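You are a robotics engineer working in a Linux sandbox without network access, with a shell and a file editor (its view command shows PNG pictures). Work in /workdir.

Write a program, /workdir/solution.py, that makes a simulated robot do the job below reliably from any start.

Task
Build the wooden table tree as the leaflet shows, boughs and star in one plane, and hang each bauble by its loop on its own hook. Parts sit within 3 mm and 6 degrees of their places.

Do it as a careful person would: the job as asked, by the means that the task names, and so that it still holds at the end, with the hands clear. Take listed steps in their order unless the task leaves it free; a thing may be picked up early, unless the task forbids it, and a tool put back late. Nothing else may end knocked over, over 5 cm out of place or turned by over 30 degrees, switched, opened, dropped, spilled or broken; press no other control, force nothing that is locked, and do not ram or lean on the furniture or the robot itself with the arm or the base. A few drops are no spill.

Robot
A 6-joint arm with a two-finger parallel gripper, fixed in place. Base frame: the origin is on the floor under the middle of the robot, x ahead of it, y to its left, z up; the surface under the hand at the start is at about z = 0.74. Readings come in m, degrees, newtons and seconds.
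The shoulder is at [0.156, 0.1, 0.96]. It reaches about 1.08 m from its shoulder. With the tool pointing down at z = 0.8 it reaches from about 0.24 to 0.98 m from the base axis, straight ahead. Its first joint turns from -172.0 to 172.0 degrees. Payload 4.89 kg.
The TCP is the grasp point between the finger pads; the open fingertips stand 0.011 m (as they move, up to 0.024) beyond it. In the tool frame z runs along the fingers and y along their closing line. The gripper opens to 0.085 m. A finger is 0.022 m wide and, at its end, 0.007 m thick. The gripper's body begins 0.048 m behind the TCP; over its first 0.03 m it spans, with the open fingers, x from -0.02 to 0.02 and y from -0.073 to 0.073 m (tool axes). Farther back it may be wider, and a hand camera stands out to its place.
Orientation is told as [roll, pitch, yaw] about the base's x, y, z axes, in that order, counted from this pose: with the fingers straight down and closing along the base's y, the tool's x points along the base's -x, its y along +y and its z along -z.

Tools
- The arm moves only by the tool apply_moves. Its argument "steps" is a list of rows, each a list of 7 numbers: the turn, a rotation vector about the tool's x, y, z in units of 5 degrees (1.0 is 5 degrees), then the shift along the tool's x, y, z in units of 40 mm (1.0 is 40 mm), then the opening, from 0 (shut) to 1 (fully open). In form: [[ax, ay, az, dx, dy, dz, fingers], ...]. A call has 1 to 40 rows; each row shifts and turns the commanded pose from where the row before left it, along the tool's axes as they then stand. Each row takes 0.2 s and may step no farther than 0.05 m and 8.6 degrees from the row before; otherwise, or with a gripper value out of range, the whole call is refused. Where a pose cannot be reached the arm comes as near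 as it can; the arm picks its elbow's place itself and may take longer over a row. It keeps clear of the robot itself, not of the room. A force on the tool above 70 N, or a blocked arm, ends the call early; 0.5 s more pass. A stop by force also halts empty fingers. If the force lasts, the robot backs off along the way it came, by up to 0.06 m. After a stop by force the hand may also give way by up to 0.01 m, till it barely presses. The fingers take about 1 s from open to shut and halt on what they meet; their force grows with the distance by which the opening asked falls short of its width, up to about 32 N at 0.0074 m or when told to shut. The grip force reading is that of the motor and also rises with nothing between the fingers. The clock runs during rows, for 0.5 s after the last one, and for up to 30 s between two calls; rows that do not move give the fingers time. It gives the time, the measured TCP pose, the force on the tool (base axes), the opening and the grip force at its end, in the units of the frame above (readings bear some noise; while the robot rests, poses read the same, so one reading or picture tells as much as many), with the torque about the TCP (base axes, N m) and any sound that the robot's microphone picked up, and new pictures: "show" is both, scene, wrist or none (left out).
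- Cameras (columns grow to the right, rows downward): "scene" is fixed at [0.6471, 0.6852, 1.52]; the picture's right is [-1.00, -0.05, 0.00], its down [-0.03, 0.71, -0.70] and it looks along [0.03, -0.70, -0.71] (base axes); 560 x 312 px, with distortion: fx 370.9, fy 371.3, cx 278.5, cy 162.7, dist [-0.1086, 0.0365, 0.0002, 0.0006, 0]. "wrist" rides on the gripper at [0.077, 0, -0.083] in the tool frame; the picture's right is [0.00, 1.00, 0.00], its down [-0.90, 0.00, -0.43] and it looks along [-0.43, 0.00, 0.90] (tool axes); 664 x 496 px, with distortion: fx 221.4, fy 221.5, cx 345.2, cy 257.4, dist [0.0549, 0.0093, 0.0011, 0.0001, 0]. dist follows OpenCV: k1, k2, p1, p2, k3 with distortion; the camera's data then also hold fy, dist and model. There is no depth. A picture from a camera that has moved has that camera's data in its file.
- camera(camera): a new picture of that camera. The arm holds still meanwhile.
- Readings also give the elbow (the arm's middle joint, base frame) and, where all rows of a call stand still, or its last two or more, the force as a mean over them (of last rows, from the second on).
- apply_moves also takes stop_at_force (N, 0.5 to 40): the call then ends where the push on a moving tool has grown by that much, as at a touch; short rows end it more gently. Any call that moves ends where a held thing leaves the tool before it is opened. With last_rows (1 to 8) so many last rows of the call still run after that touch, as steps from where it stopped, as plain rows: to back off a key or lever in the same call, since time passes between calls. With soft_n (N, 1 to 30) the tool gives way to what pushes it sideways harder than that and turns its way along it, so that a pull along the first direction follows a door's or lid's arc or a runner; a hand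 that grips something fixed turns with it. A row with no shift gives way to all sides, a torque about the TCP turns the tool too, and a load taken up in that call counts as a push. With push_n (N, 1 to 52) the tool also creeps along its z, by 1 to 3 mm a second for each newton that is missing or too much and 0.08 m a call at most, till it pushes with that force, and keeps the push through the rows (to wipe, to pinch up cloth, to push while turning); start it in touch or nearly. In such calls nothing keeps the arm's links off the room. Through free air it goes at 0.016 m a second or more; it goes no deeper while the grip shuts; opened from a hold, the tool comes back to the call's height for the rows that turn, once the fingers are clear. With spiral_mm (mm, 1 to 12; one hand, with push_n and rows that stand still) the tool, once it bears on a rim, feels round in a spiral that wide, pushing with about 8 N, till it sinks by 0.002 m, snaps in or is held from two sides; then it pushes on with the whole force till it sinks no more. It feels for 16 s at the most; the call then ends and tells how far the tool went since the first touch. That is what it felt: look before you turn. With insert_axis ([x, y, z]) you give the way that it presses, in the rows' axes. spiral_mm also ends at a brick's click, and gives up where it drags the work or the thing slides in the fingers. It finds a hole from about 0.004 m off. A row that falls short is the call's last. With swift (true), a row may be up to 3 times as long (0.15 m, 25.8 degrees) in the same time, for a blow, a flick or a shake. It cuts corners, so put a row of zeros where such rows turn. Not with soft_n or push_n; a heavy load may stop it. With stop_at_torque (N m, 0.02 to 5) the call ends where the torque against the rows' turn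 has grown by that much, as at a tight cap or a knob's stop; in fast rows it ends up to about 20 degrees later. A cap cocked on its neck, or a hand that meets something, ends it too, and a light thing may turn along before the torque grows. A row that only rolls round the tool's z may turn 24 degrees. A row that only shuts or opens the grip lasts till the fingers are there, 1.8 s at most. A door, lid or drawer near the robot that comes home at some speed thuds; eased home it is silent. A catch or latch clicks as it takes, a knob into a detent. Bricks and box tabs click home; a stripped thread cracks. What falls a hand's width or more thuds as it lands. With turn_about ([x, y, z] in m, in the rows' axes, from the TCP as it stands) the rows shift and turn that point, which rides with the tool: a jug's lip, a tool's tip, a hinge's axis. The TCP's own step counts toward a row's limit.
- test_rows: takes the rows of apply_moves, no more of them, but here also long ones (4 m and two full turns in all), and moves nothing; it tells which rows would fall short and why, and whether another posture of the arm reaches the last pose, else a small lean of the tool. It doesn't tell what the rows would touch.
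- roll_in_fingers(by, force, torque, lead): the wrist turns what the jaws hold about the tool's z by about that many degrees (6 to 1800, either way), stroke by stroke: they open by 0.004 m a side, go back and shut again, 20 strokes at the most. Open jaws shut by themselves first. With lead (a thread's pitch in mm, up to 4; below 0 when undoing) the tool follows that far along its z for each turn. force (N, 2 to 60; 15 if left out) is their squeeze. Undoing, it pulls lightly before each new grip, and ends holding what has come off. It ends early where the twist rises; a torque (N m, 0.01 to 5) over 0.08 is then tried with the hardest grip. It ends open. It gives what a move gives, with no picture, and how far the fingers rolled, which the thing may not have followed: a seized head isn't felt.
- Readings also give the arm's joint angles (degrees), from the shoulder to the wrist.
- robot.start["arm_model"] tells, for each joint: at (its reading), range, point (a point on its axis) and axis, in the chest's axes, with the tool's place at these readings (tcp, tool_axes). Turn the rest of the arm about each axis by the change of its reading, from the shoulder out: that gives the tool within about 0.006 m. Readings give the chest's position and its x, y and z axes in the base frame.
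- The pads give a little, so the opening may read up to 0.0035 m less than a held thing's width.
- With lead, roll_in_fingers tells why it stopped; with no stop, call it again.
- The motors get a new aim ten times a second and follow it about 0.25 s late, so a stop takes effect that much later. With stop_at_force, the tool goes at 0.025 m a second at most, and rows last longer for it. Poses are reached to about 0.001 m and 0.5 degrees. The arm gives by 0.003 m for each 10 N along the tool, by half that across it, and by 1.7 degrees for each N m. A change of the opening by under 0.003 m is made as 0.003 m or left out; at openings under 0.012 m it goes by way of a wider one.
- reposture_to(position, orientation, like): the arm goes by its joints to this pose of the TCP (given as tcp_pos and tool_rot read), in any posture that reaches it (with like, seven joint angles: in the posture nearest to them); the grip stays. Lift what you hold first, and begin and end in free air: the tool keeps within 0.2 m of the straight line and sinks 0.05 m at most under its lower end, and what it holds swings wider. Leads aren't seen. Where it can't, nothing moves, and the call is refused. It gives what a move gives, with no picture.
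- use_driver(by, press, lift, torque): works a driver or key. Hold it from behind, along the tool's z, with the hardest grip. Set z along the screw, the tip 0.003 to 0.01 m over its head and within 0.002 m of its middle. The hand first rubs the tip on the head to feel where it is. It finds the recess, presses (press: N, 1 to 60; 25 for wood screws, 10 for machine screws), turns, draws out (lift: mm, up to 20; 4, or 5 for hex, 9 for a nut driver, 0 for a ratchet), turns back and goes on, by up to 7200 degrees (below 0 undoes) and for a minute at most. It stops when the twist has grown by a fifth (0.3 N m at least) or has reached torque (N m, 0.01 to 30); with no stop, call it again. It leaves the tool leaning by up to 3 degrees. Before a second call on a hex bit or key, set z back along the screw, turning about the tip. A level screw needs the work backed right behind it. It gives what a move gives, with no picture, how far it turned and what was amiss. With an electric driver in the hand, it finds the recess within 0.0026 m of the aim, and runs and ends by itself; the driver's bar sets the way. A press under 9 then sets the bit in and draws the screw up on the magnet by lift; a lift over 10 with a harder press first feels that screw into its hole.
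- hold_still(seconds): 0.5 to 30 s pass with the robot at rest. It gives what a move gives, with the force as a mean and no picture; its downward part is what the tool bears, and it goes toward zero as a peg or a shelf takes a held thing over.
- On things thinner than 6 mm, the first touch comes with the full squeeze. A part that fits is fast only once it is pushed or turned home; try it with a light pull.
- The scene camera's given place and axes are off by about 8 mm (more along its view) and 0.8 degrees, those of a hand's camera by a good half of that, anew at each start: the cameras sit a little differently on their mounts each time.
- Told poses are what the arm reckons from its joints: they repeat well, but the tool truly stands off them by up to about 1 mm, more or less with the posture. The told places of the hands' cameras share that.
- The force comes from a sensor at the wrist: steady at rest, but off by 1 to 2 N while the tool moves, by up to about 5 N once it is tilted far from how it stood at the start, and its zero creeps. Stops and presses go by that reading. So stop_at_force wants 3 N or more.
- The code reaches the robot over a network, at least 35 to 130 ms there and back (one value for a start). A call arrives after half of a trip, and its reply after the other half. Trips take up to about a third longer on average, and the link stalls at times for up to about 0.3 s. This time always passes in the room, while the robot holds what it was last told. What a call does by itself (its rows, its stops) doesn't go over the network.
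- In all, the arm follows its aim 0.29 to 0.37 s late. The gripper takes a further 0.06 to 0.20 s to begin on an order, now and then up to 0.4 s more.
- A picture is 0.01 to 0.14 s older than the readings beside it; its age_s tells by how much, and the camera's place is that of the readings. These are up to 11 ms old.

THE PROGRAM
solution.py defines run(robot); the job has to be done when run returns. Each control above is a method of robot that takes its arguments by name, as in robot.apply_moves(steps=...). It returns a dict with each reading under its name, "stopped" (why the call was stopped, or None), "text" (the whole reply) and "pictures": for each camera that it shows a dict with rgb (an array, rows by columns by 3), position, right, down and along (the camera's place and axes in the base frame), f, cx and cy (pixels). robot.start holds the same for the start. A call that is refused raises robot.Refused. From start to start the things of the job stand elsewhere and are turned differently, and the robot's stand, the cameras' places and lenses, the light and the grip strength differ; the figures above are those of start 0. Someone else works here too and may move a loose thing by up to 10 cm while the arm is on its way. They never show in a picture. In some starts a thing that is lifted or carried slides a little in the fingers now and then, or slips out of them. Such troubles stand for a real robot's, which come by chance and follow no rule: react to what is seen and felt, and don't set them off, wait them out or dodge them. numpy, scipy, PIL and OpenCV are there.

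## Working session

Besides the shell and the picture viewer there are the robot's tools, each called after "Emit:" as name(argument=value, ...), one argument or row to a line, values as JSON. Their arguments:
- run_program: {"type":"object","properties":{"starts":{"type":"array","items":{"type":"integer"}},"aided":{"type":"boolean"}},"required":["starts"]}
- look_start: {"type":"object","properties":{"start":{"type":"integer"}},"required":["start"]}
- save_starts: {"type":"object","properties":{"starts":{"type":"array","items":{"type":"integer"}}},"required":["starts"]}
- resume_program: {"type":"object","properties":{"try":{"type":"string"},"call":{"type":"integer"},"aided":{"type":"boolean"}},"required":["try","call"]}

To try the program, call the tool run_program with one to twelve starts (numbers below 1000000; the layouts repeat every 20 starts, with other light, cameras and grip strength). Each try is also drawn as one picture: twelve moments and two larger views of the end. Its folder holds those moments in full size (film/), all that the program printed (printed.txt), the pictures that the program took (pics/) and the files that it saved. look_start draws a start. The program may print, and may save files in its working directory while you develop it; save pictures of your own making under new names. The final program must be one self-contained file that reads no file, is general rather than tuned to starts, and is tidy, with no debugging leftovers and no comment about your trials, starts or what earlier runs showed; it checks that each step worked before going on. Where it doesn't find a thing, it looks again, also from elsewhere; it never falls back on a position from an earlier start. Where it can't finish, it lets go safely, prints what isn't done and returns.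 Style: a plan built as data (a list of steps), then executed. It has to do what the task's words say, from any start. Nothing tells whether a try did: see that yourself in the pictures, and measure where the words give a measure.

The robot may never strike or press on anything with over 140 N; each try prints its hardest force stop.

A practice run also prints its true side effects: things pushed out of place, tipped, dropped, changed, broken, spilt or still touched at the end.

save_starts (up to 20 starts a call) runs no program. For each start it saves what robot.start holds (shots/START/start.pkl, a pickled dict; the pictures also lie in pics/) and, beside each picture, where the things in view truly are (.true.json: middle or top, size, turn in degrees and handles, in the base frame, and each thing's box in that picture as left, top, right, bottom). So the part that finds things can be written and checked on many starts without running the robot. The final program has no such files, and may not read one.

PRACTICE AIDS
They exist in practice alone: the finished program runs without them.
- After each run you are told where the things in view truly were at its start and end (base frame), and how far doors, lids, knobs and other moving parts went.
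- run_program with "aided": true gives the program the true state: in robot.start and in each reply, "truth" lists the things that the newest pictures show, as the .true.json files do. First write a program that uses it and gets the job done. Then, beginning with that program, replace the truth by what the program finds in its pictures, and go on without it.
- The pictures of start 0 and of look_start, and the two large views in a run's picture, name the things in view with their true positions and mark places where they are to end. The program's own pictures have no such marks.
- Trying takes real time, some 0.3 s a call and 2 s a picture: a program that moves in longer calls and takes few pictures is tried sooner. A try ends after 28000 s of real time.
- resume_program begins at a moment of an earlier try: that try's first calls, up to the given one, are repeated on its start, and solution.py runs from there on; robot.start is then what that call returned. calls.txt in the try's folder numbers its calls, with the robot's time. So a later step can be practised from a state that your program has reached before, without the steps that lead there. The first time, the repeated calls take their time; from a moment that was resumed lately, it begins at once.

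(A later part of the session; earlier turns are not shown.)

Emit:
run_program(
  starts=[14,15,16,17],
  aided=true,
)

```text
start 14: the program ran to its end; ended at 203 s after 74 calls; force stops 0; side effects: bt silver0 on the floor; bt blue0 is still touched; picture: runs/018_start14/film.png
truly, at the start (base frame, m): round tree foot middle [0.586, -0.226, 0.758], turned -111.0 degrees; stepped tree trunk middle [0.835, -0.094, 0.878], turned -132.0 degrees; tree star middle [0.428, -0.386, 0.802], turned -134.0 degrees; long fir bough middle [0.841, 0.131, 0.757], turned -34.0 degrees; looped red bauble middle [0.322, -0.241, 0.785], turned -134.0 degrees; looped red bauble middle [0.28, -0.284, 0.785], turned -134.0 degrees; medium fir bough middle [0.717, 0.094, 0.757], turned 115.0 degrees; looped silver bauble middle [0.362, -0.28, 0.785], turned -134.0 degrees; looped silver bauble middle [0.32, -0.323, 0.785], turned -134.0 degrees; short fir bough middle [0.655, -0.083, 0.757], turned -43.0 degrees; looped blue bauble middle [0.402, -0.319, 0.785], turned -134.0 degrees; looped blue bauble middle [0.36, -0.362, 0.785], turned -134.0 degrees; dimpled bauble board middle [0.362, -0.322, 0.753], turned -134.0 degrees; tree leaflet middle [0.761, -0.397, 0.873], turned -135.0 degrees
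truly, at the end (base frame, m): round tree foot middle [0.586, -0.226, 0.758], turned -111.0 degrees; stepped tree trunk middle [0.899, 0.049, 0.776], turned 48.0 degrees; tree star middle [0.397, -0.367, 0.773], turned -131.0 degrees; long fir bough middle [0.813, 0.121, 0.752], turned -41.0 degrees; looped red bauble middle [0.467, -0.268, 0.75], turned -40.0 degrees; looped red bauble middle [0.28, -0.284, 0.785], turned -134.0 degrees; medium fir bough middle [0.722, 0.089, 0.757], turned 113.0 degrees; looped silver bauble middle [0.32, -0.323, 0.785], turned -134.0 degrees; short fir bough middle [0.693, -0.039, 0.752], turned -40.0 degrees; looped blue bauble middle [0.402, -0.32, 0.836], turned -147.0 degrees; looped blue bauble middle [0.36, -0.363, 0.785], turned -137.0 degrees; dimpled bauble board middle [0.362, -0.322, 0.753], turned -134.0 degrees; tree leaflet middle [0.761, -0.397, 0.873], turned -135.0 degrees

start 15: the program ran to its end; ended at 220 s after 82 calls; force stops 0; side effects: bt blue0 is still touched; picture: runs/018_start15/film.png
truly, at the start (base frame, m): round tree foot middle [0.542, -0.163, 0.758], turned -33.0 degrees; stepped tree trunk middle [0.854, -0.099, 0.878], turned -107.0 degrees; tree star middle [0.505, -0.425, 0.802], turned -135.0 degrees; long fir bough middle [0.848, 0.062, 0.757], turned 130.0 degrees; looped red bauble middle [0.401, -0.279, 0.785], turned -135.0 degrees; looped red bauble middle [0.358, -0.321, 0.785], turned -135.0 degrees; medium fir bough middle [0.729, 0.044, 0.757], turned 122.0 degrees; looped silver bauble middle [0.44, -0.318, 0.785], turned -135.0 degrees; looped silver bauble middle [0.398, -0.361, 0.785], turned -135.0 degrees; short fir bough middle [0.69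, -0.103, 0.757], turned 142.0 degrees; looped blue bauble middle [0.48, -0.358, 0.785], turned -135.0 degrees; looped blue bauble middle [0.437, -0.4, 0.785], turned -135.0 degrees; dimpled bauble board middle [0.44, -0.36, 0.753], turned -135.0 degrees
truly, at the end (base frame, m): round tree foot middle [0.542, -0.163, 0.758], turned -33.0 degrees; stepped tree trunk middle [0.891, 0.055, 0.77], turned -37.0 degrees; tree star middle [0.505, -0.42, 0.802], turned -137.0 degrees; long fir bough middle [0.817, 0.06, 0.757], turned 138.0 degrees; looped red bauble middle [0.408, -0.154, 0.751], turned 167.0 degrees; looped red bauble middle [0.358, -0.321, 0.785], turned -135.0 degrees; medium fir bough middle [0.73, 0.044, 0.757], turned 122.0 degrees; looped silver bauble middle [0.465, -0.26, 0.763], turned 178.0 degrees; looped silver bauble middle [0.398, -0.361, 0.785], turned -135.0 degrees; short fir bough middle [0.689, -0.113, 0.757], turned 148.0 degrees; looped blue bauble middle [0.48, -0.358, 0.836], turned -135.0 degrees; looped blue bauble middle [0.438, -0.4, 0.785], turned -135.0 degrees; dimpled bauble board middle [0.44, -0.36, 0.753], turned -135.0 degrees; tree leaflet middle [0.743, -0.424, 0.873], turned -135.0 degrees

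start 16: the program ran to its end; ended at 192 s after 70 calls; force stops 0; side effects: none; picture: runs/018_start16/film.png
truly, at the start (base frame, m): round tree foot middle [0.657, -0.023, 0.758], turned 145.0 degrees; stepped tree trunk middle [0.876, 0.04, 0.878], turned -141.0 degrees; tree star middle [0.548, -0.283, 0.802], turned -157.0 degrees; long fir bough middle [0.999, 0.208, 0.757], turned 137.0 degrees; looped red bauble middle [0.505, -0.109, 0.785], turned -157.0 degrees; looped red bauble middle [0.45, -0.133, 0.785], turned -157.0 degrees; medium fir bough middle [0.875, 0.204, 0.757], turned -43.0 degrees; looped silver bauble middle [0.527, -0.16, 0.785], turned -157.0 degrees; looped silver bauble middle [0.472, -0.184, 0.785], turned -157.0 degrees; short fir bough middle [0.726, 0.144, 0.757], turned -39.0 degrees; looped blue bauble middle [0.55, -0.212, 0.785], turned -157.0 degrees; looped blue bauble middle [0.495, -0.235, 0.785], turned -157.0 degrees
truly, at the end (base frame, m): round tree foot middle [0.657, -0.023, 0.758], turned 145.0 degrees; stepped tree trunk middle [1.052, 0.094, 0.748], turned -170.0 degrees; tree star middle [0.616, -0.203, 0.747], turned 31.0 degrees; long fir bough middle [0.981, 0.19, 0.754], turned 139.0 degrees; looped red bauble middle [0.532, 0.019, 0.751], turned 103.0 degrees; looped red bauble middle [0.45, -0.133, 0.785], turned -157.0 degrees; medium fir bough middle [0.871, 0.201, 0.757], turned -43.0 degrees; looped silver bauble middle [0.556, -0.111, 0.751], turned -93.0 degrees; looped silver bauble middle [0.472, -0.184, 0.785], turned -157.0 degrees; short fir bough middle [0.724, 0.151, 0.757], turned -25.0 degrees; looped blue bauble middle [0.581, -0.191, 0.767],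 turned -105.0 degrees; looped blue bauble middle [0.495, -0.235, 0.785], turned -157.0 degrees; dimpled bauble board middle [0.511, -0.199, 0.753], turned -157.0 degrees; tree leaflet middle [0.832, -0.255, 0.873], turned -135.0 degrees

start 17: the program ran to its end; ended at 209 s after 84 calls; force stops 0; side effects: bt red0 on the floor; picture: runs/018_start17/film.png
truly, at the start (base frame, m): round tree foot middle [0.629, -0.006, 0.758], turned -78.0 degrees; stepped tree trunk middle [0.777, 0.176, 0.878], turned -87.0 degrees; tree star middle [0.723, -0.198, 0.802], turned -73.0 degrees; long fir bough middle [0.67, 0.347, 0.757], turned -11.0 degrees; looped red bauble middle [0.545, -0.222, 0.785], turned -73.0 degrees; looped red bauble middle [0.563, -0.279, 0.785], turned -73.0 degrees; medium fir bough middle [0.606, 0.253, 0.757], turned 5.0 degrees; looped silver bauble middle [0.599, -0.205, 0.785], turned -73.0 degrees; looped silver bauble middle [0.616, -0.263, 0.785], turned -73.0 degrees; short fir bough middle [0.576, 0.179, 0.757], turned 178.0 degrees; looped blue bauble middle [0.652, -0.189, 0.785], turned -73.0 degrees; looped blue bauble middle [0.67, -0.246, 0.785], turned -73.0 degrees; dimpled bauble board middle [0.635, -0.225, 0.753], turned -73.0 degrees; trunk holder block middle [0.777, 0.176, 0.755], turned -87.0 degrees
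truly, at the end (base frame, m): round tree foot middle [0.629, -0.006, 0.758], turned -78.0 degrees; stepped tree trunk middle [0.819, 0.347, 0.748], turned 22.0 degrees; tree star middle [0.722, -0.199, 0.802], turned -73.0 degrees; long fir bough middle [0.663, 0.333, 0.757], turned -6.0 degrees; looped red bauble middle [0.42, -0.363, 0.01], turned 67.0 degrees; looped red bauble middle [0.563, -0.279, 0.785], turned -73.0 degrees; medium fir bough middle [0.605, 0.216, 0.757], turned -7.0 degrees; looped silver bauble middle [0.569, -0.241, 0.776], turned -13.0 degrees; looped silver bauble middle [0.616, -0.263, 0.785], turned -73.0 degrees; short fir bough middle [0.576, 0.179, 0.757], turned 178.0 degrees; looped blue bauble middle [0.619, -0.056, 0.786], turned 44.0 degrees; looped blue bauble middle [0.67, -0.246, 0.785], turned -73.0 degrees; dimpled bauble board middle [0.635, -0.225, 0.753], turned -73.0 degrees; tree leaflet middle [0.941, -0.111, 0.873], turned -88.0 degrees
```

```bash
cd /workdir && wc -l src/*.py && cat src/a_geometry.py src/b_shapes.py
```

```text
   99 src/a_geometry.py
  179 src/b_shapes.py
  218 src/c_vision.py
   47 src/d_calibration.py
  121 src/d_finding.py
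  141 src/e_room.py
   65 src/f_arm.py
  138 src/g_plan.py
  376 src/h_job.py
 1384 total
"""Builds the wooden table tree and hangs its baubles.

Every part is measured with the hand camera just before it is taken, again in the fingers, and once
more after it has been let go. Lengths are in metres and angles in degrees; a pose is a 4 x 4 matrix.
"""
import copy
import dataclasses
import functools
import heapq
import itertools
import math

import cv2
import numpy as np
from scipy.ndimage import maximum_filter
from scipy.optimize import least_squares
from scipy.spatial import ConvexHull, cKDTree
from scipy.spatial.transform import Rotation

MM = 0.001
TABLE = 0.74
X, Y, Z = np.eye(3)


class Trouble(Exception):
    """A step did not work out."""


# ---------------------------------------------------------------- poses

def pose(place=(0, 0, 0), turn=(0, 0, 0)):
    """The pose at a place, turned by a rotation vector."""
    T = np.eye(4)
    T[:3, :3] = cv2.Rodrigues(np.radians(np.array(turn, float)))[0]
    T[:3, 3] = place
    return T


def upright(place, yaw):
    return pose(place, (0, 0, yaw))


def tool_pose(place, yaw, lean=0.0):
    """The hand pointing down and leaning ahead along yaw; its camera is behind, looking that way."""
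    return upright(place, yaw) @ pose(turn=(0, 180 - lean, 0))


def inverse(T):
    return np.linalg.inv(T)


def carry(T, points):
    return np.asarray(points, float) @ T[:3, :3].T + T[:3, 3]


def shifted(T, by):
    T = T.copy()
    T[:3, 3] += by
    return T


def turn_of(T):
    return Rotation.from_matrix(T[:3, :3]).as_rotvec(degrees=True)


def yaw_of(T):
    return math.degrees(math.atan2(T[1, 0], T[0, 0]))


def tilt_of(T):
    return math.degrees(math.acos(np.clip(T[2, 2], -1, 1)))


def heading(yaw):
    return np.array([math.cos(math.radians(yaw)), math.sin(math.radians(yaw)), 0.0])


def wrap(angle, period=360.0):
    return (angle + period / 2) % period - period / 2


def norm(v):
    return np.linalg.norm(v, axis=-1)


def unit(v):
    return v / np.maximum(norm(v), 1e-12)[..., None]


def apart(A, B):
    """Distance and angle between two poses."""
    return norm(A[:3, 3] - B[:3, 3]), norm(turn_of(inverse(A) @ B))


def between(A, B, share):
    T = A @ pose(turn=turn_of(inverse(A) @ B) * share)
    T[:3, 3] = A[:3, 3] + (B[:3, 3] - A[:3, 3]) * share
    return T


# ---------------------------------------------------------------- the parts' shapes
# A part's origin is the middle of its underside (a bauble's: of its ball), z is up, x is lengthwise.

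class Shape:
    """Marks along the edges and wires one can see, convex solids that hide them, and boxes to keep clear of.

    It is put together in mm.
    """

    def __init__(self, ball=0.0):
        self.ball, self.solids, self.bulk = ball, [], []
        self.points, self.tangents = np.zeros((0, 3)), np.zeros((0, 3))
        self.radii, self.lines = np.zeros(0), np.zeros(0, int)

    def solid(self, corners):
        self.solids.append(np.unique(ConvexHull(np.array(corners) * MM).equations.round(7), axis=0))
        return self

    def block(self, xs, ys, zs, turn=(0, 0, 0)):
        spans = np.array([xs, ys, zs]) * MM
        self.bulk.append((pose(turn=turn) @ pose(spans.mean(1)), np.ptp(spans, axis=1) / 2))
        return self

    def marks(self, points, tangents, radius=0.0):
        self.lines = np.r_[self.lines, np.full(len(points), len(self.points))]
        self.points = np.r_[self.points, points * MM]
        self.tangents = np.r_[self.tangents, unit(tangents)]
        self.radii = np.r_[self.radii, np.full(len(points), radius * MM)]
        return self

    def line(self, *corners, radius=0.0, spacing=2.0):
        for a, b in zip(np.array(corners[:-1], float), np.array(corners[1:], float)):
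            count = max(2, round(norm(b - a) / spacing))
            shares = (np.arange(count)[:, None] + 1) / (count + 1)
            self.marks(a + shares * (b - a), np.tile(b - a, (count, 1)), radius)
        return self

    def square(self, width, z, depth=None, spacing=2.0):
        x, y = width / 2, (depth or width) / 2
        return self.line((x, y, z), (-x, y, z), (-x, -y, z), (x, -y, z), (x, y, z), spacing=spacing)

    def box(self, width, depth, low, high, spacing=2.0):
        feet = list(itertools.product((-width / 2, width / 2), (-depth / 2, depth / 2)))
        for x, y in feet:
            self.line((x, y, low), (x, y, high), spacing=spacing)
        self.square(width, high, depth, spacing).block((-width / 2, width / 2), (-depth / 2, depth / 2), (low, high))
        return self.solid([(x, y, z) for x, y in feet for z in (low, high)])

    def slab(self, outline, pieces, thickness, creases):
        """An outline in x and z, cut from a plank; pieces list the corners of its convex parts."""
        sides = (-thickness / 2, thickness / 2)
        for y in sides:
            self.line(*[(x, y, z) for x, z in outline + outline[:1]])
        for i in creases:
            self.line(*[(outline[i][0], y, outline[i][1]) for y in sides])
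        for piece in pieces:
            self.solid([(outline[i][0], y, outline[i][1]) for i in piece for y in sides])
        return self

    def seen_from(self, eye):
        """The shape with marks round the outline of its ball, if it has one."""
        if not self.ball:
            return self
        towards, share = unit(eye), min(self.ball / norm(eye), 0.9)
        ring = circle(1, 40) @ np.linalg.svd(towards[None])[2][1:]
        outline = self.ball / MM * (share * towards + math.sqrt(1 - share ** 2) * ring)
        return copy.copy(self).marks(outline, np.cross(towards, ring))

    def says(self, index):
        """How much each of these marks has to say; those on one long line mostly repeat each other."""
        return np.bincount(self.lines[index])[self.lines[index]] ** -0.5

    def hides(self, points, eye):
        """Which of these points are out of sight from the eye, all in the shape's own frame."""
        hidden = np.zeros(len(points), bool)
        for planes in self.solids:
            out = points @ planes[:, :3].T + planes[:, 3] + 0.05 * MM
            rate = (eye - points) @ planes[:, :3].T
            cut = -out / np.where(np.abs(rate) < 1e-12, 1e-12, rate)
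            enter = np.where(rate < 0, cut, 0).max(1)
            leave = np.where(rate >= 0, cut, 1).min(1)
            hidden |= np.maximum(enter, 0) < np.minimum(leave, 1)
        return hidden


BEVEL = 0.3  # mm by which broken edges make a wooden part look narrower
FOOT_RADIUS, FOOT_HEIGHT, FOOT_FLOOR = 85 * MM, 36 * MM, 6 * MM
TRUNK_STEPS = ((20, 0, 82), (16, 82, 146), (12, 146, 210), (8, 210, 266))  # width, from, to in mm
TRUNK_HEIGHT, HOLDER_HEIGHT, HOLDER_FLOOR = 266 * MM, 30 * MM, 5 * MM
BOUGH_HEIGHT, BOUGH_WIDTH = 34 * MM, 24 * MM
HOOK = ((0, 7.0), (12.5, 4.0), (23.5, 10.0))  # root, dip and tip in mm: out from the bough's end, and up
BOARD_HEIGHT, BALL_RADIUS, BALL_SUNK = 26 * MM, 14 * MM, 4 * MM
LOOP_HEIGHT, LOOP_RADIUS = 24.8 * MM, 7.5 * MM
PACKING = [(colour, x * MM, y * MM) for colour, y in (("red", -85), ("silver", -29), ("blue", 27)) for x in (-30, 30)]
PACKING += [("gold", 0.0, 92 * MM)]  # what stands where on the board


def circle(radius, count, first=0.0, last=360.0):
    angles = np.radians(np.linspace(first, last, count, endpoint=False))
    return radius * np.c_[np.cos(angles), np.sin(angles)]


def foot_shape(with_rim):
    shape = Shape().square(20.5, 36.3, spacing=1.5).solid([(x, y, z) for x, y in circle(82, 24) for z in (0, 35.4)])
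    for turn in (0, 45, 90, 135):
        shape.block((-85, 85), (-35, 35), (0, 36), (0, 0, turn))
    if with_rim:
        rim = circle(83.4, 90)
        shape.marks(np.c_[rim, np.full(90, 35.5)], np.c_[-rim[:, 1], rim[:, 0], np.zeros(90)])
    return shape


def trunk_shape():
    shape = Shape()
    for width, low, high in TRUNK_STEPS:
        shape.box(width - BEVEL, width - BEVEL, low, high, spacing=2.5)
    return shape.square(20 - BEVEL, 0)


def bough_shape(half, hole):
    right = [(half, 0), (half, 11), (0.6 * half, 15.3), (16, 34)]
    outline = right + [(-x, z) for x, z in right[::-1]]
    shape = Shape().slab(outline, [(0, 1, 2, 5, 6, 7), (2, 3, 4, 5)], 24 - BEVEL, (0, 1, 3, 4, 6, 7))
    for side in (-1, 1):
        shape.line(*[(side * (half + out), 0, up) for out, up in HOOK], radius=1.2)
    for reach, top in ((half, 15), (0.6 * half, 24), (0.3 * half + 8, 34)):
        shape.block((-reach, reach), (-12, 12), (0, top))
    return shape.block((-half - 25, half + 25), (-1.5, 1.5), (3, 11)).square(hole, 34, spacing=1.5)


def star_shape():
    left = [(-7.5, 53.6), (-28.3, 52.4), (-12.4, 39.3), (-17.4, 19.5), (-8, 25.3), (-8, 0)]
    outline = [(0, 72.7)] + left + [(-x, z) for x, z in left[::-1]]
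    pieces = [(12, 0, 1), (1, 2, 3), (10, 11, 12), (3, 4, 5), (8, 9, 10), (5, 6, 7, 8), (1, 3, 5, 8, 10, 12)]
    shape = Shape().slab(outline, pieces, 14, (0, 2, 4, 6, 7, 9, 11))
    return shape.block((-8, 8), (-7, 7), (0, 73)).block((-29, 29), (-7, 7), (19, 54))


def bauble_shape():
    """The loop stands in the plane of y and z."""
    loop = circle(LOOP_RADIUS / MM, 30, -55, 245)
    ball = [(x * math.cos(t), y * math.cos(t), 13.8 * math.sin(t))
            for x, y in circle(13.8, 10) for t in np.radians([-80, -50, -17, 17, 50, 80])]
    flat = np.zeros(len(loop))
    shape = Shape(BALL_RADIUS).solid(ball).block((-13, 13), (-13, 13), (-13, 13)).block((-2, 2), (-8, 8), (13, 33))
    return shape.marks(np.c_[flat, loop] + (0, 0, LOOP_HEIGHT / MM), np.c_[flat, -loop[:, 1], loop[:, 0]], radius=0.7)


def finger_reach(gap):
    """How far the fingertips stand beyond the TCP at an opening."""
    return (math.sqrt(57.0 ** 2 - (gap / MM / 2 - 5) ** 2) - 32) * MM


@functools.cache
def hand_shape(gap):
    """The gripper with its camera in the tool frame, a little stouter than it is."""
    shape, pad, tip = Shape(), gap / MM / 2, finger_reach(gap) / MM
    for side in (-1, 1):
        shape.solid([(x, side * y, z) for x in (-12, 12) for y, z in
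                     ((pad - 0.5, tip + 1), (pad + 9, tip + 1), (pad + 14, tip - 38), (pad - 0.5, tip - 38))])
        shape.solid([(x, side * y, z) for x in (-20, 20) for y, z in
                     ((pad - 0.5, tip - 38), (pad + 34, tip - 44), (75, -80), (5, -80))])
        for half, thick, span in ((11, 9, (tip - 19, tip)), (11, 15, (tip - 40, tip - 19)), (20, 34, (-80, tip - 40))):
            shape.block((-half, half), (side * pad, side * (pad + thick)), span)
    shape.solid(list(itertools.product((-21, 21), (-40, 40), (-80, -56))))
    shape.solid(list(itertools.product((-38, 38), (-45, 45), (-150, -72))))
    shape.block((-21, 21), (-60, 60), (-95, -48)).block((-42, 42), (-45, 45), (-310, -73))
    return shape.block((-62, 0), (-21, 21), (-129, -73)).block((0, 103), (-22, 22), (-120, -73))


FOOT, FOOT_HOLE = foot_shape(True), foot_shape(False)
TRUNK, STAR, BAUBLE = trunk_shape(), star_shape(), bauble_shape()
HOLDER = Shape().box(80, 80, 0, 30, spacing=4)
BOARD = Shape().box(116, 250, 0, 26, spacing=6)
TABLETOP = Shape().block((-2000, 2000), (-2000, 2000), (-100, 0))
LEAFLET_LEAN = 30  # it leans back along its y from its front edge, with the wall behind it
LEAFLET = (Shape().block((-225, 225), (-8, 40), (0, 316), (-LEAFLET_LEAN, 0, 0))
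           .block((-225, 225), (0, 200), (0, 20)).block((-1000, 1000), (215, 400), (0, 1500)))
```

```bash
cd /workdir && cat src/c_vision.py src/d_calibration.py src/d_finding.py
```

```text
# ---------------------------------------------------------------- pictures, and fitting shapes to them

GAMMA = 2.2


class View:
    """A picture with its camera; mount is the correction to the camera's told pose."""

    def __init__(self, picture, mount=None, tool=None, gap=None):
        self.image = picture["rgb"].astype(np.float32)
        self.light = (self.image / 255) ** GAMMA
        self.size = np.array(self.image.shape[1::-1])
        u, _, vt = np.linalg.svd(np.array([picture[axis] for axis in ("right", "down", "along")], float).T)
        self.told = pose(picture["position"])
        self.told[:3, :3] = u @ vt
        self.camera = self.told if mount is None else self.told @ mount
        self.focal = np.array([picture["f"], picture.get("fy", picture["f"])], float)
        self.middle = np.array([picture["cx"], picture["cy"]], float)
        self.lens = np.array(picture.get("dist", np.zeros(5)), float)
        self.tool = tool
        self.blockers = [] if tool is None else [(hand_shape(round(gap, 3)), tool)]

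    @property
    def eye(self):
        return self.camera[:3, 3]

    def behind(self, *blockers):
        """This view with more (shape, pose) pairs in the way."""
        view = copy.copy(self)
        view.blockers = self.blockers + list(blockers)
        return view

    def from_tool(self):
        """This view in the tool frame."""
        view, back = copy.copy(self), inverse(self.tool)
        view.camera, view.blockers = back @ self.camera, [(shape, back @ T) for shape, T in self.blockers]
        return view

    def project(self, points):
        q = (np.asarray(points, float) - self.eye) @ self.camera[:3, :3]
        x, y = np.moveaxis(np.clip(q[..., :2] / np.maximum(q[..., 2:], 1e-6), -2, 2), -1, 0)
        k1, k2, p1, p2, k3 = self.lens
        r = x * x + y * y
        gain = 1 + r * (k1 + r * (k2 + r * k3))
        bent = [x * gain + 2 * p1 * x * y + p2 * (r + 2 * x * x), y * gain + p1 * (r + 2 * y * y) + 2 * p2 * x * y]
        return np.stack(bent, -1) * self.focal + self.middle

    def rays(self, pixels):
        matrix = np.array([[self.focal[0], 0, self.middle[0]], [0, self.focal[1], self.middle[1]], [0, 0, 1]])
        flat = cv2.undistortPointsIter(np.asarray(pixels, float).reshape(-1, 1, 2), matrix, self.lens,
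                                       None, None, (3, 30, 1e-7)).reshape(-1, 2)
        return unit(np.c_[flat, np.ones(len(flat))] @ self.camera[:3, :3].T)

    def at_height(self, pixels, z):
        rays = self.rays(pixels)
        return self.eye + rays * ((z - self.eye[2]) / np.minimum(rays[:, 2], -1e-3))[:, None]

    def frames(self, points, border=4):
        pixels = self.project(points)
        ahead = (np.asarray(points) - self.eye) @ self.camera[:3, 2] > 0.01
        return ahead & np.all((pixels >= border) & (pixels <= self.size - 1 - border), -1)

    def sees(self, points, border=4):
        seen = self.frames(points, border)
        for shape, T in self.blockers:
            back = inverse(T)
            seen[seen] = ~shape.hides(carry(back, points[seen]), carry(back, self.eye))
        return seen

    def colours(self, pixels, image=None, how=cv2.INTER_CUBIC):
        """The colours at an array of pixels, rows by columns by 2."""
        grid = np.clip(pixels, -10, 5000).astype(np.float32)
        return cv2.remap(self.image if image is None else image, grid[..., 0], grid[..., 1], how,
                         borderMode=cv2.BORDER_REPLICATE)


def marks_in_sight(view, shape, T):
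    """The shape's marks that the view shows clear of each other: indices, pixels, normals and weights."""
    points = carry(T, shape.points)
    index = np.flatnonzero(view.sees(points) & ~shape.hides(shape.points, carry(inverse(T), view.eye)))
    pixels = view.project(points[index])
    along = view.project(points[index] + shape.tangents[index] @ T[:3, :3].T * MM) - pixels
    normals = unit(along[:, ::-1] * (1, -1))
    keep = norm(along) > 0.15
    if len(index) > 1:
        i, j = cKDTree(pixels).query_pairs(5.0, output_type="ndarray").T
        gap = np.abs(np.sum((pixels[i] - pixels[j]) * normals[i], 1))
        crowded = ((shape.lines[index[i]] != shape.lines[index[j]]) & (gap > 0.6) & (gap < 2.6)
                   & (np.abs(np.sum(normals[i] * normals[j], 1)) > 0.9))
        keep[i[crowded]] = keep[j[crowded]] = False
    return index[keep], pixels[keep], normals[keep], np.minimum(norm(along)[keep], 1.0)


def contrast(view, image, pixels, normals, widths, offsets):
    """At these offsets across each mark: the size of the colour step, or how a wire of that half width stands out."""
    spots = pixels[:, None] + offsets[..., None] * normals[:, None]
    along = normals[:, None, ::-1] * (1, -1)

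    def band(across):
        centre = spots + across[:, None, None] * normals[:, None]
        return sum(view.colours(centre + k * along, image) for k in (-1, 0, 1)) / 3

    wire = widths > 0
    half = np.where(wire, widths + 1.3, 0.6)
    left, right = band(-half), band(half)
    size = norm(right - left)
    if wire.any():
        core = (band(widths * 0.5) + band(-widths * 0.5)) / 2
        size[wire] = np.sqrt(np.maximum(np.sum((core - left) * (core - right), 2), 0))[wire]
    return size


def find_edges(view, pixels, normals, widths, reach):
    """The offset and strength of the likeliest edge near each mark.

    It is placed in linear light, because there the lens's blur does not shift it to the dark side.
    """
    offsets = np.arange(-reach - 0.5, reach + 0.51, 0.5)
    size = contrast(view, view.image, pixels, normals, widths, offsets[None])
    middle = size[:, 1:-1]
    peaks = (middle >= size[:, :-2]) & (middle >= size[:, 2:])
    merit = peaks * np.sqrt(middle) * np.exp(-0.5 * (offsets[1:-1] / reach) ** 2)
    rows, best = np.arange(len(pixels)), merit.argmax(1) + 1
    near = offsets[best, None] + np.arange(-3, 4) * 0.5
    linear = contrast(view, view.light, pixels, normals, widths, near)
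    top = linear[:, 1:-1].argmax(1) + 1
    a, b, c = (linear[rows, top + k] for k in (-1, 0, 1))
    fine = np.clip(0.5 * (a - c) / np.minimum(a - 2 * b + c, -1e-9), -1, 1)
    return near[rows, top] + 0.5 * fine, np.where(merit.max(1) > 0, size[rows, best], 0)


class Fit:
    """A fitted pose, the share of marks that the pictures bear out, and the doubt left in mm and degrees."""

    def __init__(self, T, support=0.0, doubt=None):
        self.pose, self.support = T, support
        self.doubt = np.full(6, np.inf) if doubt is None else doubt


def matches(view, shape, T, reach):
    """Marks of the shape, where the view shows them, the normals there, weights, and whether each is distinct."""
    shape = shape.seen_from(carry(inverse(T), view.eye))
    index, pixels, normals, weights = marks_in_sight(view, shape, T)
    if len(index) == 0:
        return None
    widths = shape.radii[index] * view.focal[0] / norm(carry(T, shape.points[index]) - view.eye)
    offsets, strength = find_edges(view, pixels, normals, widths, reach)
    trust = weights * strength ** 2 / (strength ** 2 + 12.0 ** 2) * np.where(widths > 0, 0.3, 1.0)
    return (shape.points[index], pixels + offsets[:, None] * normals, normals, trust,
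            weights * shape.says(index), strength > 5)


def fit(shape, T, views, slack, reaches=(6, 4, 3, 2, 2), pivot=(0, 0, 0)):
    """Moves a pose till the shape's marks lie on the pictures' edges.

    slack tells how far it may be off: mm along and degrees about the shape's axes through the pivot.
    """
    slack = np.array(slack, float)
    free = np.flatnonzero(slack)
    there, back = T @ pose(pivot), pose(-np.array(pivot, float))

    def moved(x):
        step = np.zeros(6)
        step[free] = x
        return there @ pose(step[:3] * MM, step[3:]) @ back

    def misses(x):
        now = moved(x)
        return np.concatenate([np.sum((view.project(carry(now, m[0])) - m[1]) * m[2], 1) for view, m in found])

    x = np.zeros(len(free))
    for reach in reaches:
        found = [(view, m) for view in views if (m := matches(view, shape, moved(x), reach))]
        if sum(len(m[0]) for _, m in found) < 8:
            return Fit(T)
        trust, weights, distinct = (np.concatenate([m[k] for _, m in found]) for k in (3, 4, 5))
        miss = misses(x)
        slopes = np.stack([(misses(x + 0.01 * e) - miss) / 0.01 for e in np.eye(len(free))], 1)
        step = np.zeros(len(free))
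        for scale in np.geomspace(reach * 0.6, reach * 0.25, 6):
            weight = trust / (1 + ((miss + slopes @ step) / scale) ** 2) ** 2
            stiffness = slopes.T @ (slopes * weight[:, None]) + np.diag(slack[free] ** -2.0)
            step = -np.linalg.solve(stiffness, slopes.T @ (weight * miss) + x / slack[free] ** 2)
        x = x + step
    doubt = np.zeros(6)
    doubt[free] = np.sqrt(np.diag(np.linalg.inv(stiffness)))
    return Fit(moved(x), np.average(distinct & (np.abs(misses(x)) < 0.8), weights=weights), doubt)


def best_fit(shape, starts, *arguments, **options):
    return max((fit(shape, T, *arguments, **options) for T in starts), key=lambda found: found.support)


def edge_tensor(view):
    """For each pixel the squared colour slopes, from which the slope in any direction follows."""
    down, right = np.gradient(cv2.GaussianBlur(view.image, (0, 0), 0.7), axis=(0, 1))
    return cv2.GaussianBlur(np.dstack([(right * right).sum(2), (right * down).sum(2), (down * down).sum(2)]), (0, 0), 0.8)


def scan(shape, T, views, spans, pivot=(0, 0, 0), count=8):
    """From a grid of poses round T, those where the marks lie best on edges; spans lists its steps as in slack."""
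    grid = np.stack(np.meshgrid(*spans, indexing="ij"), -1)
    steps, poses = grid.reshape(-1, 6), np.tile(np.eye(4), (grid[..., 0].size, 1, 1))
    poses[:, :3, :3], poses[:, :3, 3] = Rotation.from_rotvec(steps[:, 3:], degrees=True).as_matrix(), steps[:, :3] * MM
    poses = T @ pose(pivot) @ poses @ pose(-np.array(pivot, float))
    scores = np.zeros(len(poses))
    for view in views:
        outline = shape.seen_from(carry(inverse(T), view.eye))
        index, _, normals, weights = (column[::2] for column in marks_in_sight(view, outline, T))
        if len(index):
            points = (poses[:, :3, :3] @ outline.points[index].T + poses[:, :3, 3:]).swapaxes(1, 2)
            tensor = view.colours(view.project(points), edge_tensor(view), cv2.INTER_LINEAR)
            x, y = normals.T
            slope = np.sqrt(np.abs(np.sum(tensor * np.c_[x * x, 2 * x * y, y * y], 2)))
            scores += slope / (slope + 5) @ (weights * outline.says(index))
    peaks = np.flatnonzero(scores >= maximum_filter(scores.reshape(grid.shape[:-1]), 3).ravel())
    return poses[peaks[np.argsort(-scores[peaks])[:count]]]


# ---------------------------------------------------------------- how the hand camera sits on its mount

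def features(view):
    grey = cv2.cvtColor(view.image.astype(np.uint8), cv2.COLOR_RGB2GRAY)
    spots, marks = cv2.SIFT_create(contrastThreshold=0.02, enable_precise_upscale=True).detectAndCompute(grey, None)
    if len(spots) < 2:
        return np.zeros((0, 3)), marks
    rays = view.rays([spot.pt for spot in spots])
    keep = (np.array([spot.size for spot in spots]) < 9) & view.sees(view.eye + 0.5 * rays)
    return rays[keep] @ view.camera[:3, :3], marks[keep]


def calibrate(views):
    """The mount under which rays to the same spot from different views meet, its doubt, and those spots."""
    found, pairs, rays = [features(view) for view in views], [], []
    for (i, (rays_i, marks_i)), (j, (rays_j, marks_j)) in itertools.combinations(enumerate(found), 2):
        if min(len(rays_i), len(rays_j)) > 1 and norm(views[i].eye - views[j].eye) > 0.03:
            for best, second in cv2.BFMatcher().knnMatch(marks_i, marks_j, k=2):
                if best.distance < 0.7 * second.distance:
                    pairs.append((i, j))
                    rays.append((rays_i[best.queryIdx], rays_j[best.trainIdx]))
    if len(pairs) < 50:
        raise Trouble("the pictures have too little in common to check the camera")
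    pairs, rays, told = np.array(pairs), np.array(rays), np.array([view.told for view in views])

    def sights(x):
        cameras = (told @ pose(x[:3] * MM, x[3:]))[pairs]
        return cameras[:, :, :3, 3], np.einsum("nkij,nkj->nki", cameras[:, :, :3, :3], rays)

    def misses(x):
        eyes, ways = sights(x)
        normals = np.cross(unit(eyes[:, 1] - eyes[:, 0])[:, None], ways)
        miss = np.sum(normals[:, 0] * ways[:, 1], 1) / norm(normals.reshape(-1, 6))
        return np.r_[miss * views[0].focal[0], x / (40, 40, 40, 4, 4, 4)]

    x = np.zeros(6)
    for scale in (2.0, 0.6, 0.3):
        solved = least_squares(misses, x, loss="cauchy", f_scale=scale)
        x = solved.x
    eyes, ways = sights(x)
    across = np.cross(ways[:, 0], ways[:, 1])
    depth = np.sum(np.cross(eyes[:, 1] - eyes[:, 0], ways[:, 1]) * across, 1) / norm(across) ** 2
    sound = (np.abs(solved.fun[:-6]) < 0.6) & (depth > 0) & (norm(across) > 0.1)
    doubt = 0.3 * np.sqrt(np.diag(np.linalg.inv(solved.jac.T @ solved.jac)))
    return pose(x[:3] * MM, x[3:]), doubt, (eyes[:, 0] + depth[:, None] * ways[:, 0])[sound]


# ---------------------------------------------------------------- finding things on the table

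CELL = 3 * MM


def likeness(view, colour):
    """How much each pixel has of a colour, from 0 to 1."""
    red, green, blue = np.moveaxis(cv2.GaussianBlur(view.image, (0, 0), 0.8), 2, 0)
    total = red + green + blue + 30
    if colour in ("dark", "brown"):
        measure = (0.9 - total / cv2.medianBlur((total / 4).astype(np.uint8), 61).clip(1) / 4) / 0.4
        measure *= (colour == "dark") | ((red > 1.2 * green) & (red < 2.4 * green))
    elif colour == "silver":
        measure = (blue / total - cv2.medianBlur((blue / total * 400).astype(np.uint8), 61) / 400) / 0.05
        measure *= (blue < red + 10) & (green < red + 10)
    else:
        measure = {"green": (green - red + 0.02 * total) / 0.08, "red": (red - 1.8 * green) / 0.15,
                   "blue": (blue - red + 0.04 * total) / 0.12,
                   "gold": np.minimum(green - 1.8 * blue, 3 * green - 1.5 * red) / 0.1}[colour] / total
    return np.clip(measure, 0, 1).astype(np.float32)


def clear_of_hand(view):
    pixels = np.stack(np.meshgrid(*(np.arange(2, side, 4) for side in view.size)), 2)
    clear = view.sees(view.eye + 0.2 * view.rays(pixels), border=0).reshape(pixels.shape[:2])
    return cv2.resize(clear.astype(np.float32), tuple(view.size))


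def stencil(length, width, yaw):
    """Weighs what lies in a rectangle against what lies round it."""
    steps = np.arange(-round(length / 2 / CELL) - 6, round(length / 2 / CELL) + 7) * CELL
    along, across = np.moveaxis(np.abs(carry(upright((0, 0, 0), -yaw), np.dstack(np.meshgrid(steps, steps, [0])))), 2, 0)[:2]
    inside = (along <= length / 2) & (across <= width / 2)
    beyond = np.maximum(along - length / 2, across - width / 2)
    around = (beyond > 4 * MM) & (beyond < 15 * MM)
    kernel = inside / inside.sum() - around / around.sum()
    if length > 3 * width:
        ends = around & (across <= width / 2)
        kernel -= 0.5 * ends / ends.sum()
    return kernel.astype(np.float32)


def spots(views, colour, heights, length, width, around, reach):
    """Where the views agree on a patch of this colour and size at these heights: (score, x, y, yaw), best first."""
    steps = np.arange(-reach, reach, CELL)
    x, y = np.meshgrid(around[0] + steps, around[1] + steps)
    total, count = np.zeros(x.shape, np.float32), np.zeros(x.shape, np.float32)
    for view in views:
        picture = np.dstack([likeness(view, colour), clear_of_hand(view)])
        for height in heights:
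            points = np.dstack([x, y, np.full(x.shape, height)])
            like, clear = np.moveaxis(view.colours(view.project(points), picture, cv2.INTER_LINEAR), 2, 0)
            weight = clear * view.frames(points) / len(heights)
            total += like * weight
            count += weight
    plan = total / (count + 0.2)
    yaws = np.arange(0, 180, 6) if length > 1.5 * width else [0]
    scores = np.array([cv2.filter2D(plan, -1, stencil(length, width, yaw)) for yaw in yaws])
    best = scores.max(0)
    peaks = np.argwhere((best >= cv2.dilate(best, np.ones((11, 11), np.uint8))) & (best > 0.08))
    return sorted(((best[i, j], x[i, j], y[i, j], yaws[scores[:, i, j].argmax()]) for i, j in peaks), reverse=True)


@dataclasses.dataclass(frozen=True)
class Kind:
    """A sort of part. It shows its colour at some heights over its origin, in a patch of some length and width."""
    shape: Shape
    colour: str
    heights: tuple
    patch: tuple
    turns: tuple = (0,)  # the yaws to try beside the patch's own
    period: int = 180  # the turn after which it looks the same
    width: float = 0.0  # between the fingers
    merit: float = 1.35  # what colour and edges must add up to


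def find(kind, views, around, reach, level, tries=5):
    """The likeliest thing of a kind that stands at this level near a place, or None."""
    best, best_merit = None, kind.merit
    patches = spots(views, kind.colour, level + np.array(kind.heights), *kind.patch, around, reach)
    for score, x, y, yaw in patches[:tries]:
        for turn in kind.turns:
            found = fit(kind.shape, upright((x, y, level), yaw + turn), views, (8, 8, 0, 0, 0, 15))
            if found.support + score > best_merit:
                best, best_merit = found.pose, found.support + score
    return best


def find_leaflet(points, foot):
    """The middle of the leaflet's front edge, from spots in space of which most are print on it."""
    points = points[(np.abs(points[:, 2] - TABLE - 0.14) < 0.13) & (norm(points[:, :2] - foot[:2]) < 0.6)]
    setback = (points[:, 2] - TABLE) * math.tan(math.radians(LEAFLET_LEAN))
    most, best = 30, None
    for yaw in range(360):
        ahead = points @ heading(yaw + 90) - setback
        near = np.abs(ahead[:, None] - ahead[::max(1, len(ahead) // 40)]) < 0.004
        if near.size and near.sum(0).max() > most:
            on = near[:, near.sum(0).argmax()]
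            ends = np.percentile(points[on] @ heading(yaw), (1, 99))
            most, best = on.sum(), upright(ends.mean() * heading(yaw) + ahead[on].mean() * heading(yaw + 90) + TABLE * Z, yaw)
    return best


def find_board(views, around, reach):
    """The board under which the coloured things stand as they are packed; the star is at its +y end."""
    seen = {colour: np.array(spots(views, colour, [TABLE + height], size, size, around, reach)[:10]).reshape(-1, 4)
            for colour, height, size in (("red", 0.036, 0.022), ("blue", 0.036, 0.022), ("gold", 0.07, 0.02))}
    slots = [(seen[colour], np.array([x, y, 0.0])) for colour, x, y in PACKING if colour in seen and len(seen[colour])]
    best, best_merit = None, 1.5
    for (seen_a, a), (seen_b, b) in itertools.combinations(slots, 2):
        for p, q in itertools.product(seen_a[:, 1:3], seen_b[:, 1:3]):
            if abs(norm(q - p) - norm(b - a)) < 0.008:
                yaw = math.degrees(math.atan2(*(q - p)[::-1]) - math.atan2(*(b - a)[1::-1]))
                board = upright((*p, TABLE), yaw) @ pose(-a)
                merit = sum(np.max(them[:, 0] * np.exp(-(norm(them[:, 1:3] - carry(board, slot)[:2]) / 0.01) ** 2))
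                            for them, slot in slots)
                if merit > best_merit:
                    best, best_merit = board, merit
    return None if best is None else fit(BOARD, best, views, (4, 4, 0, 0, 0, 3)).pose
```

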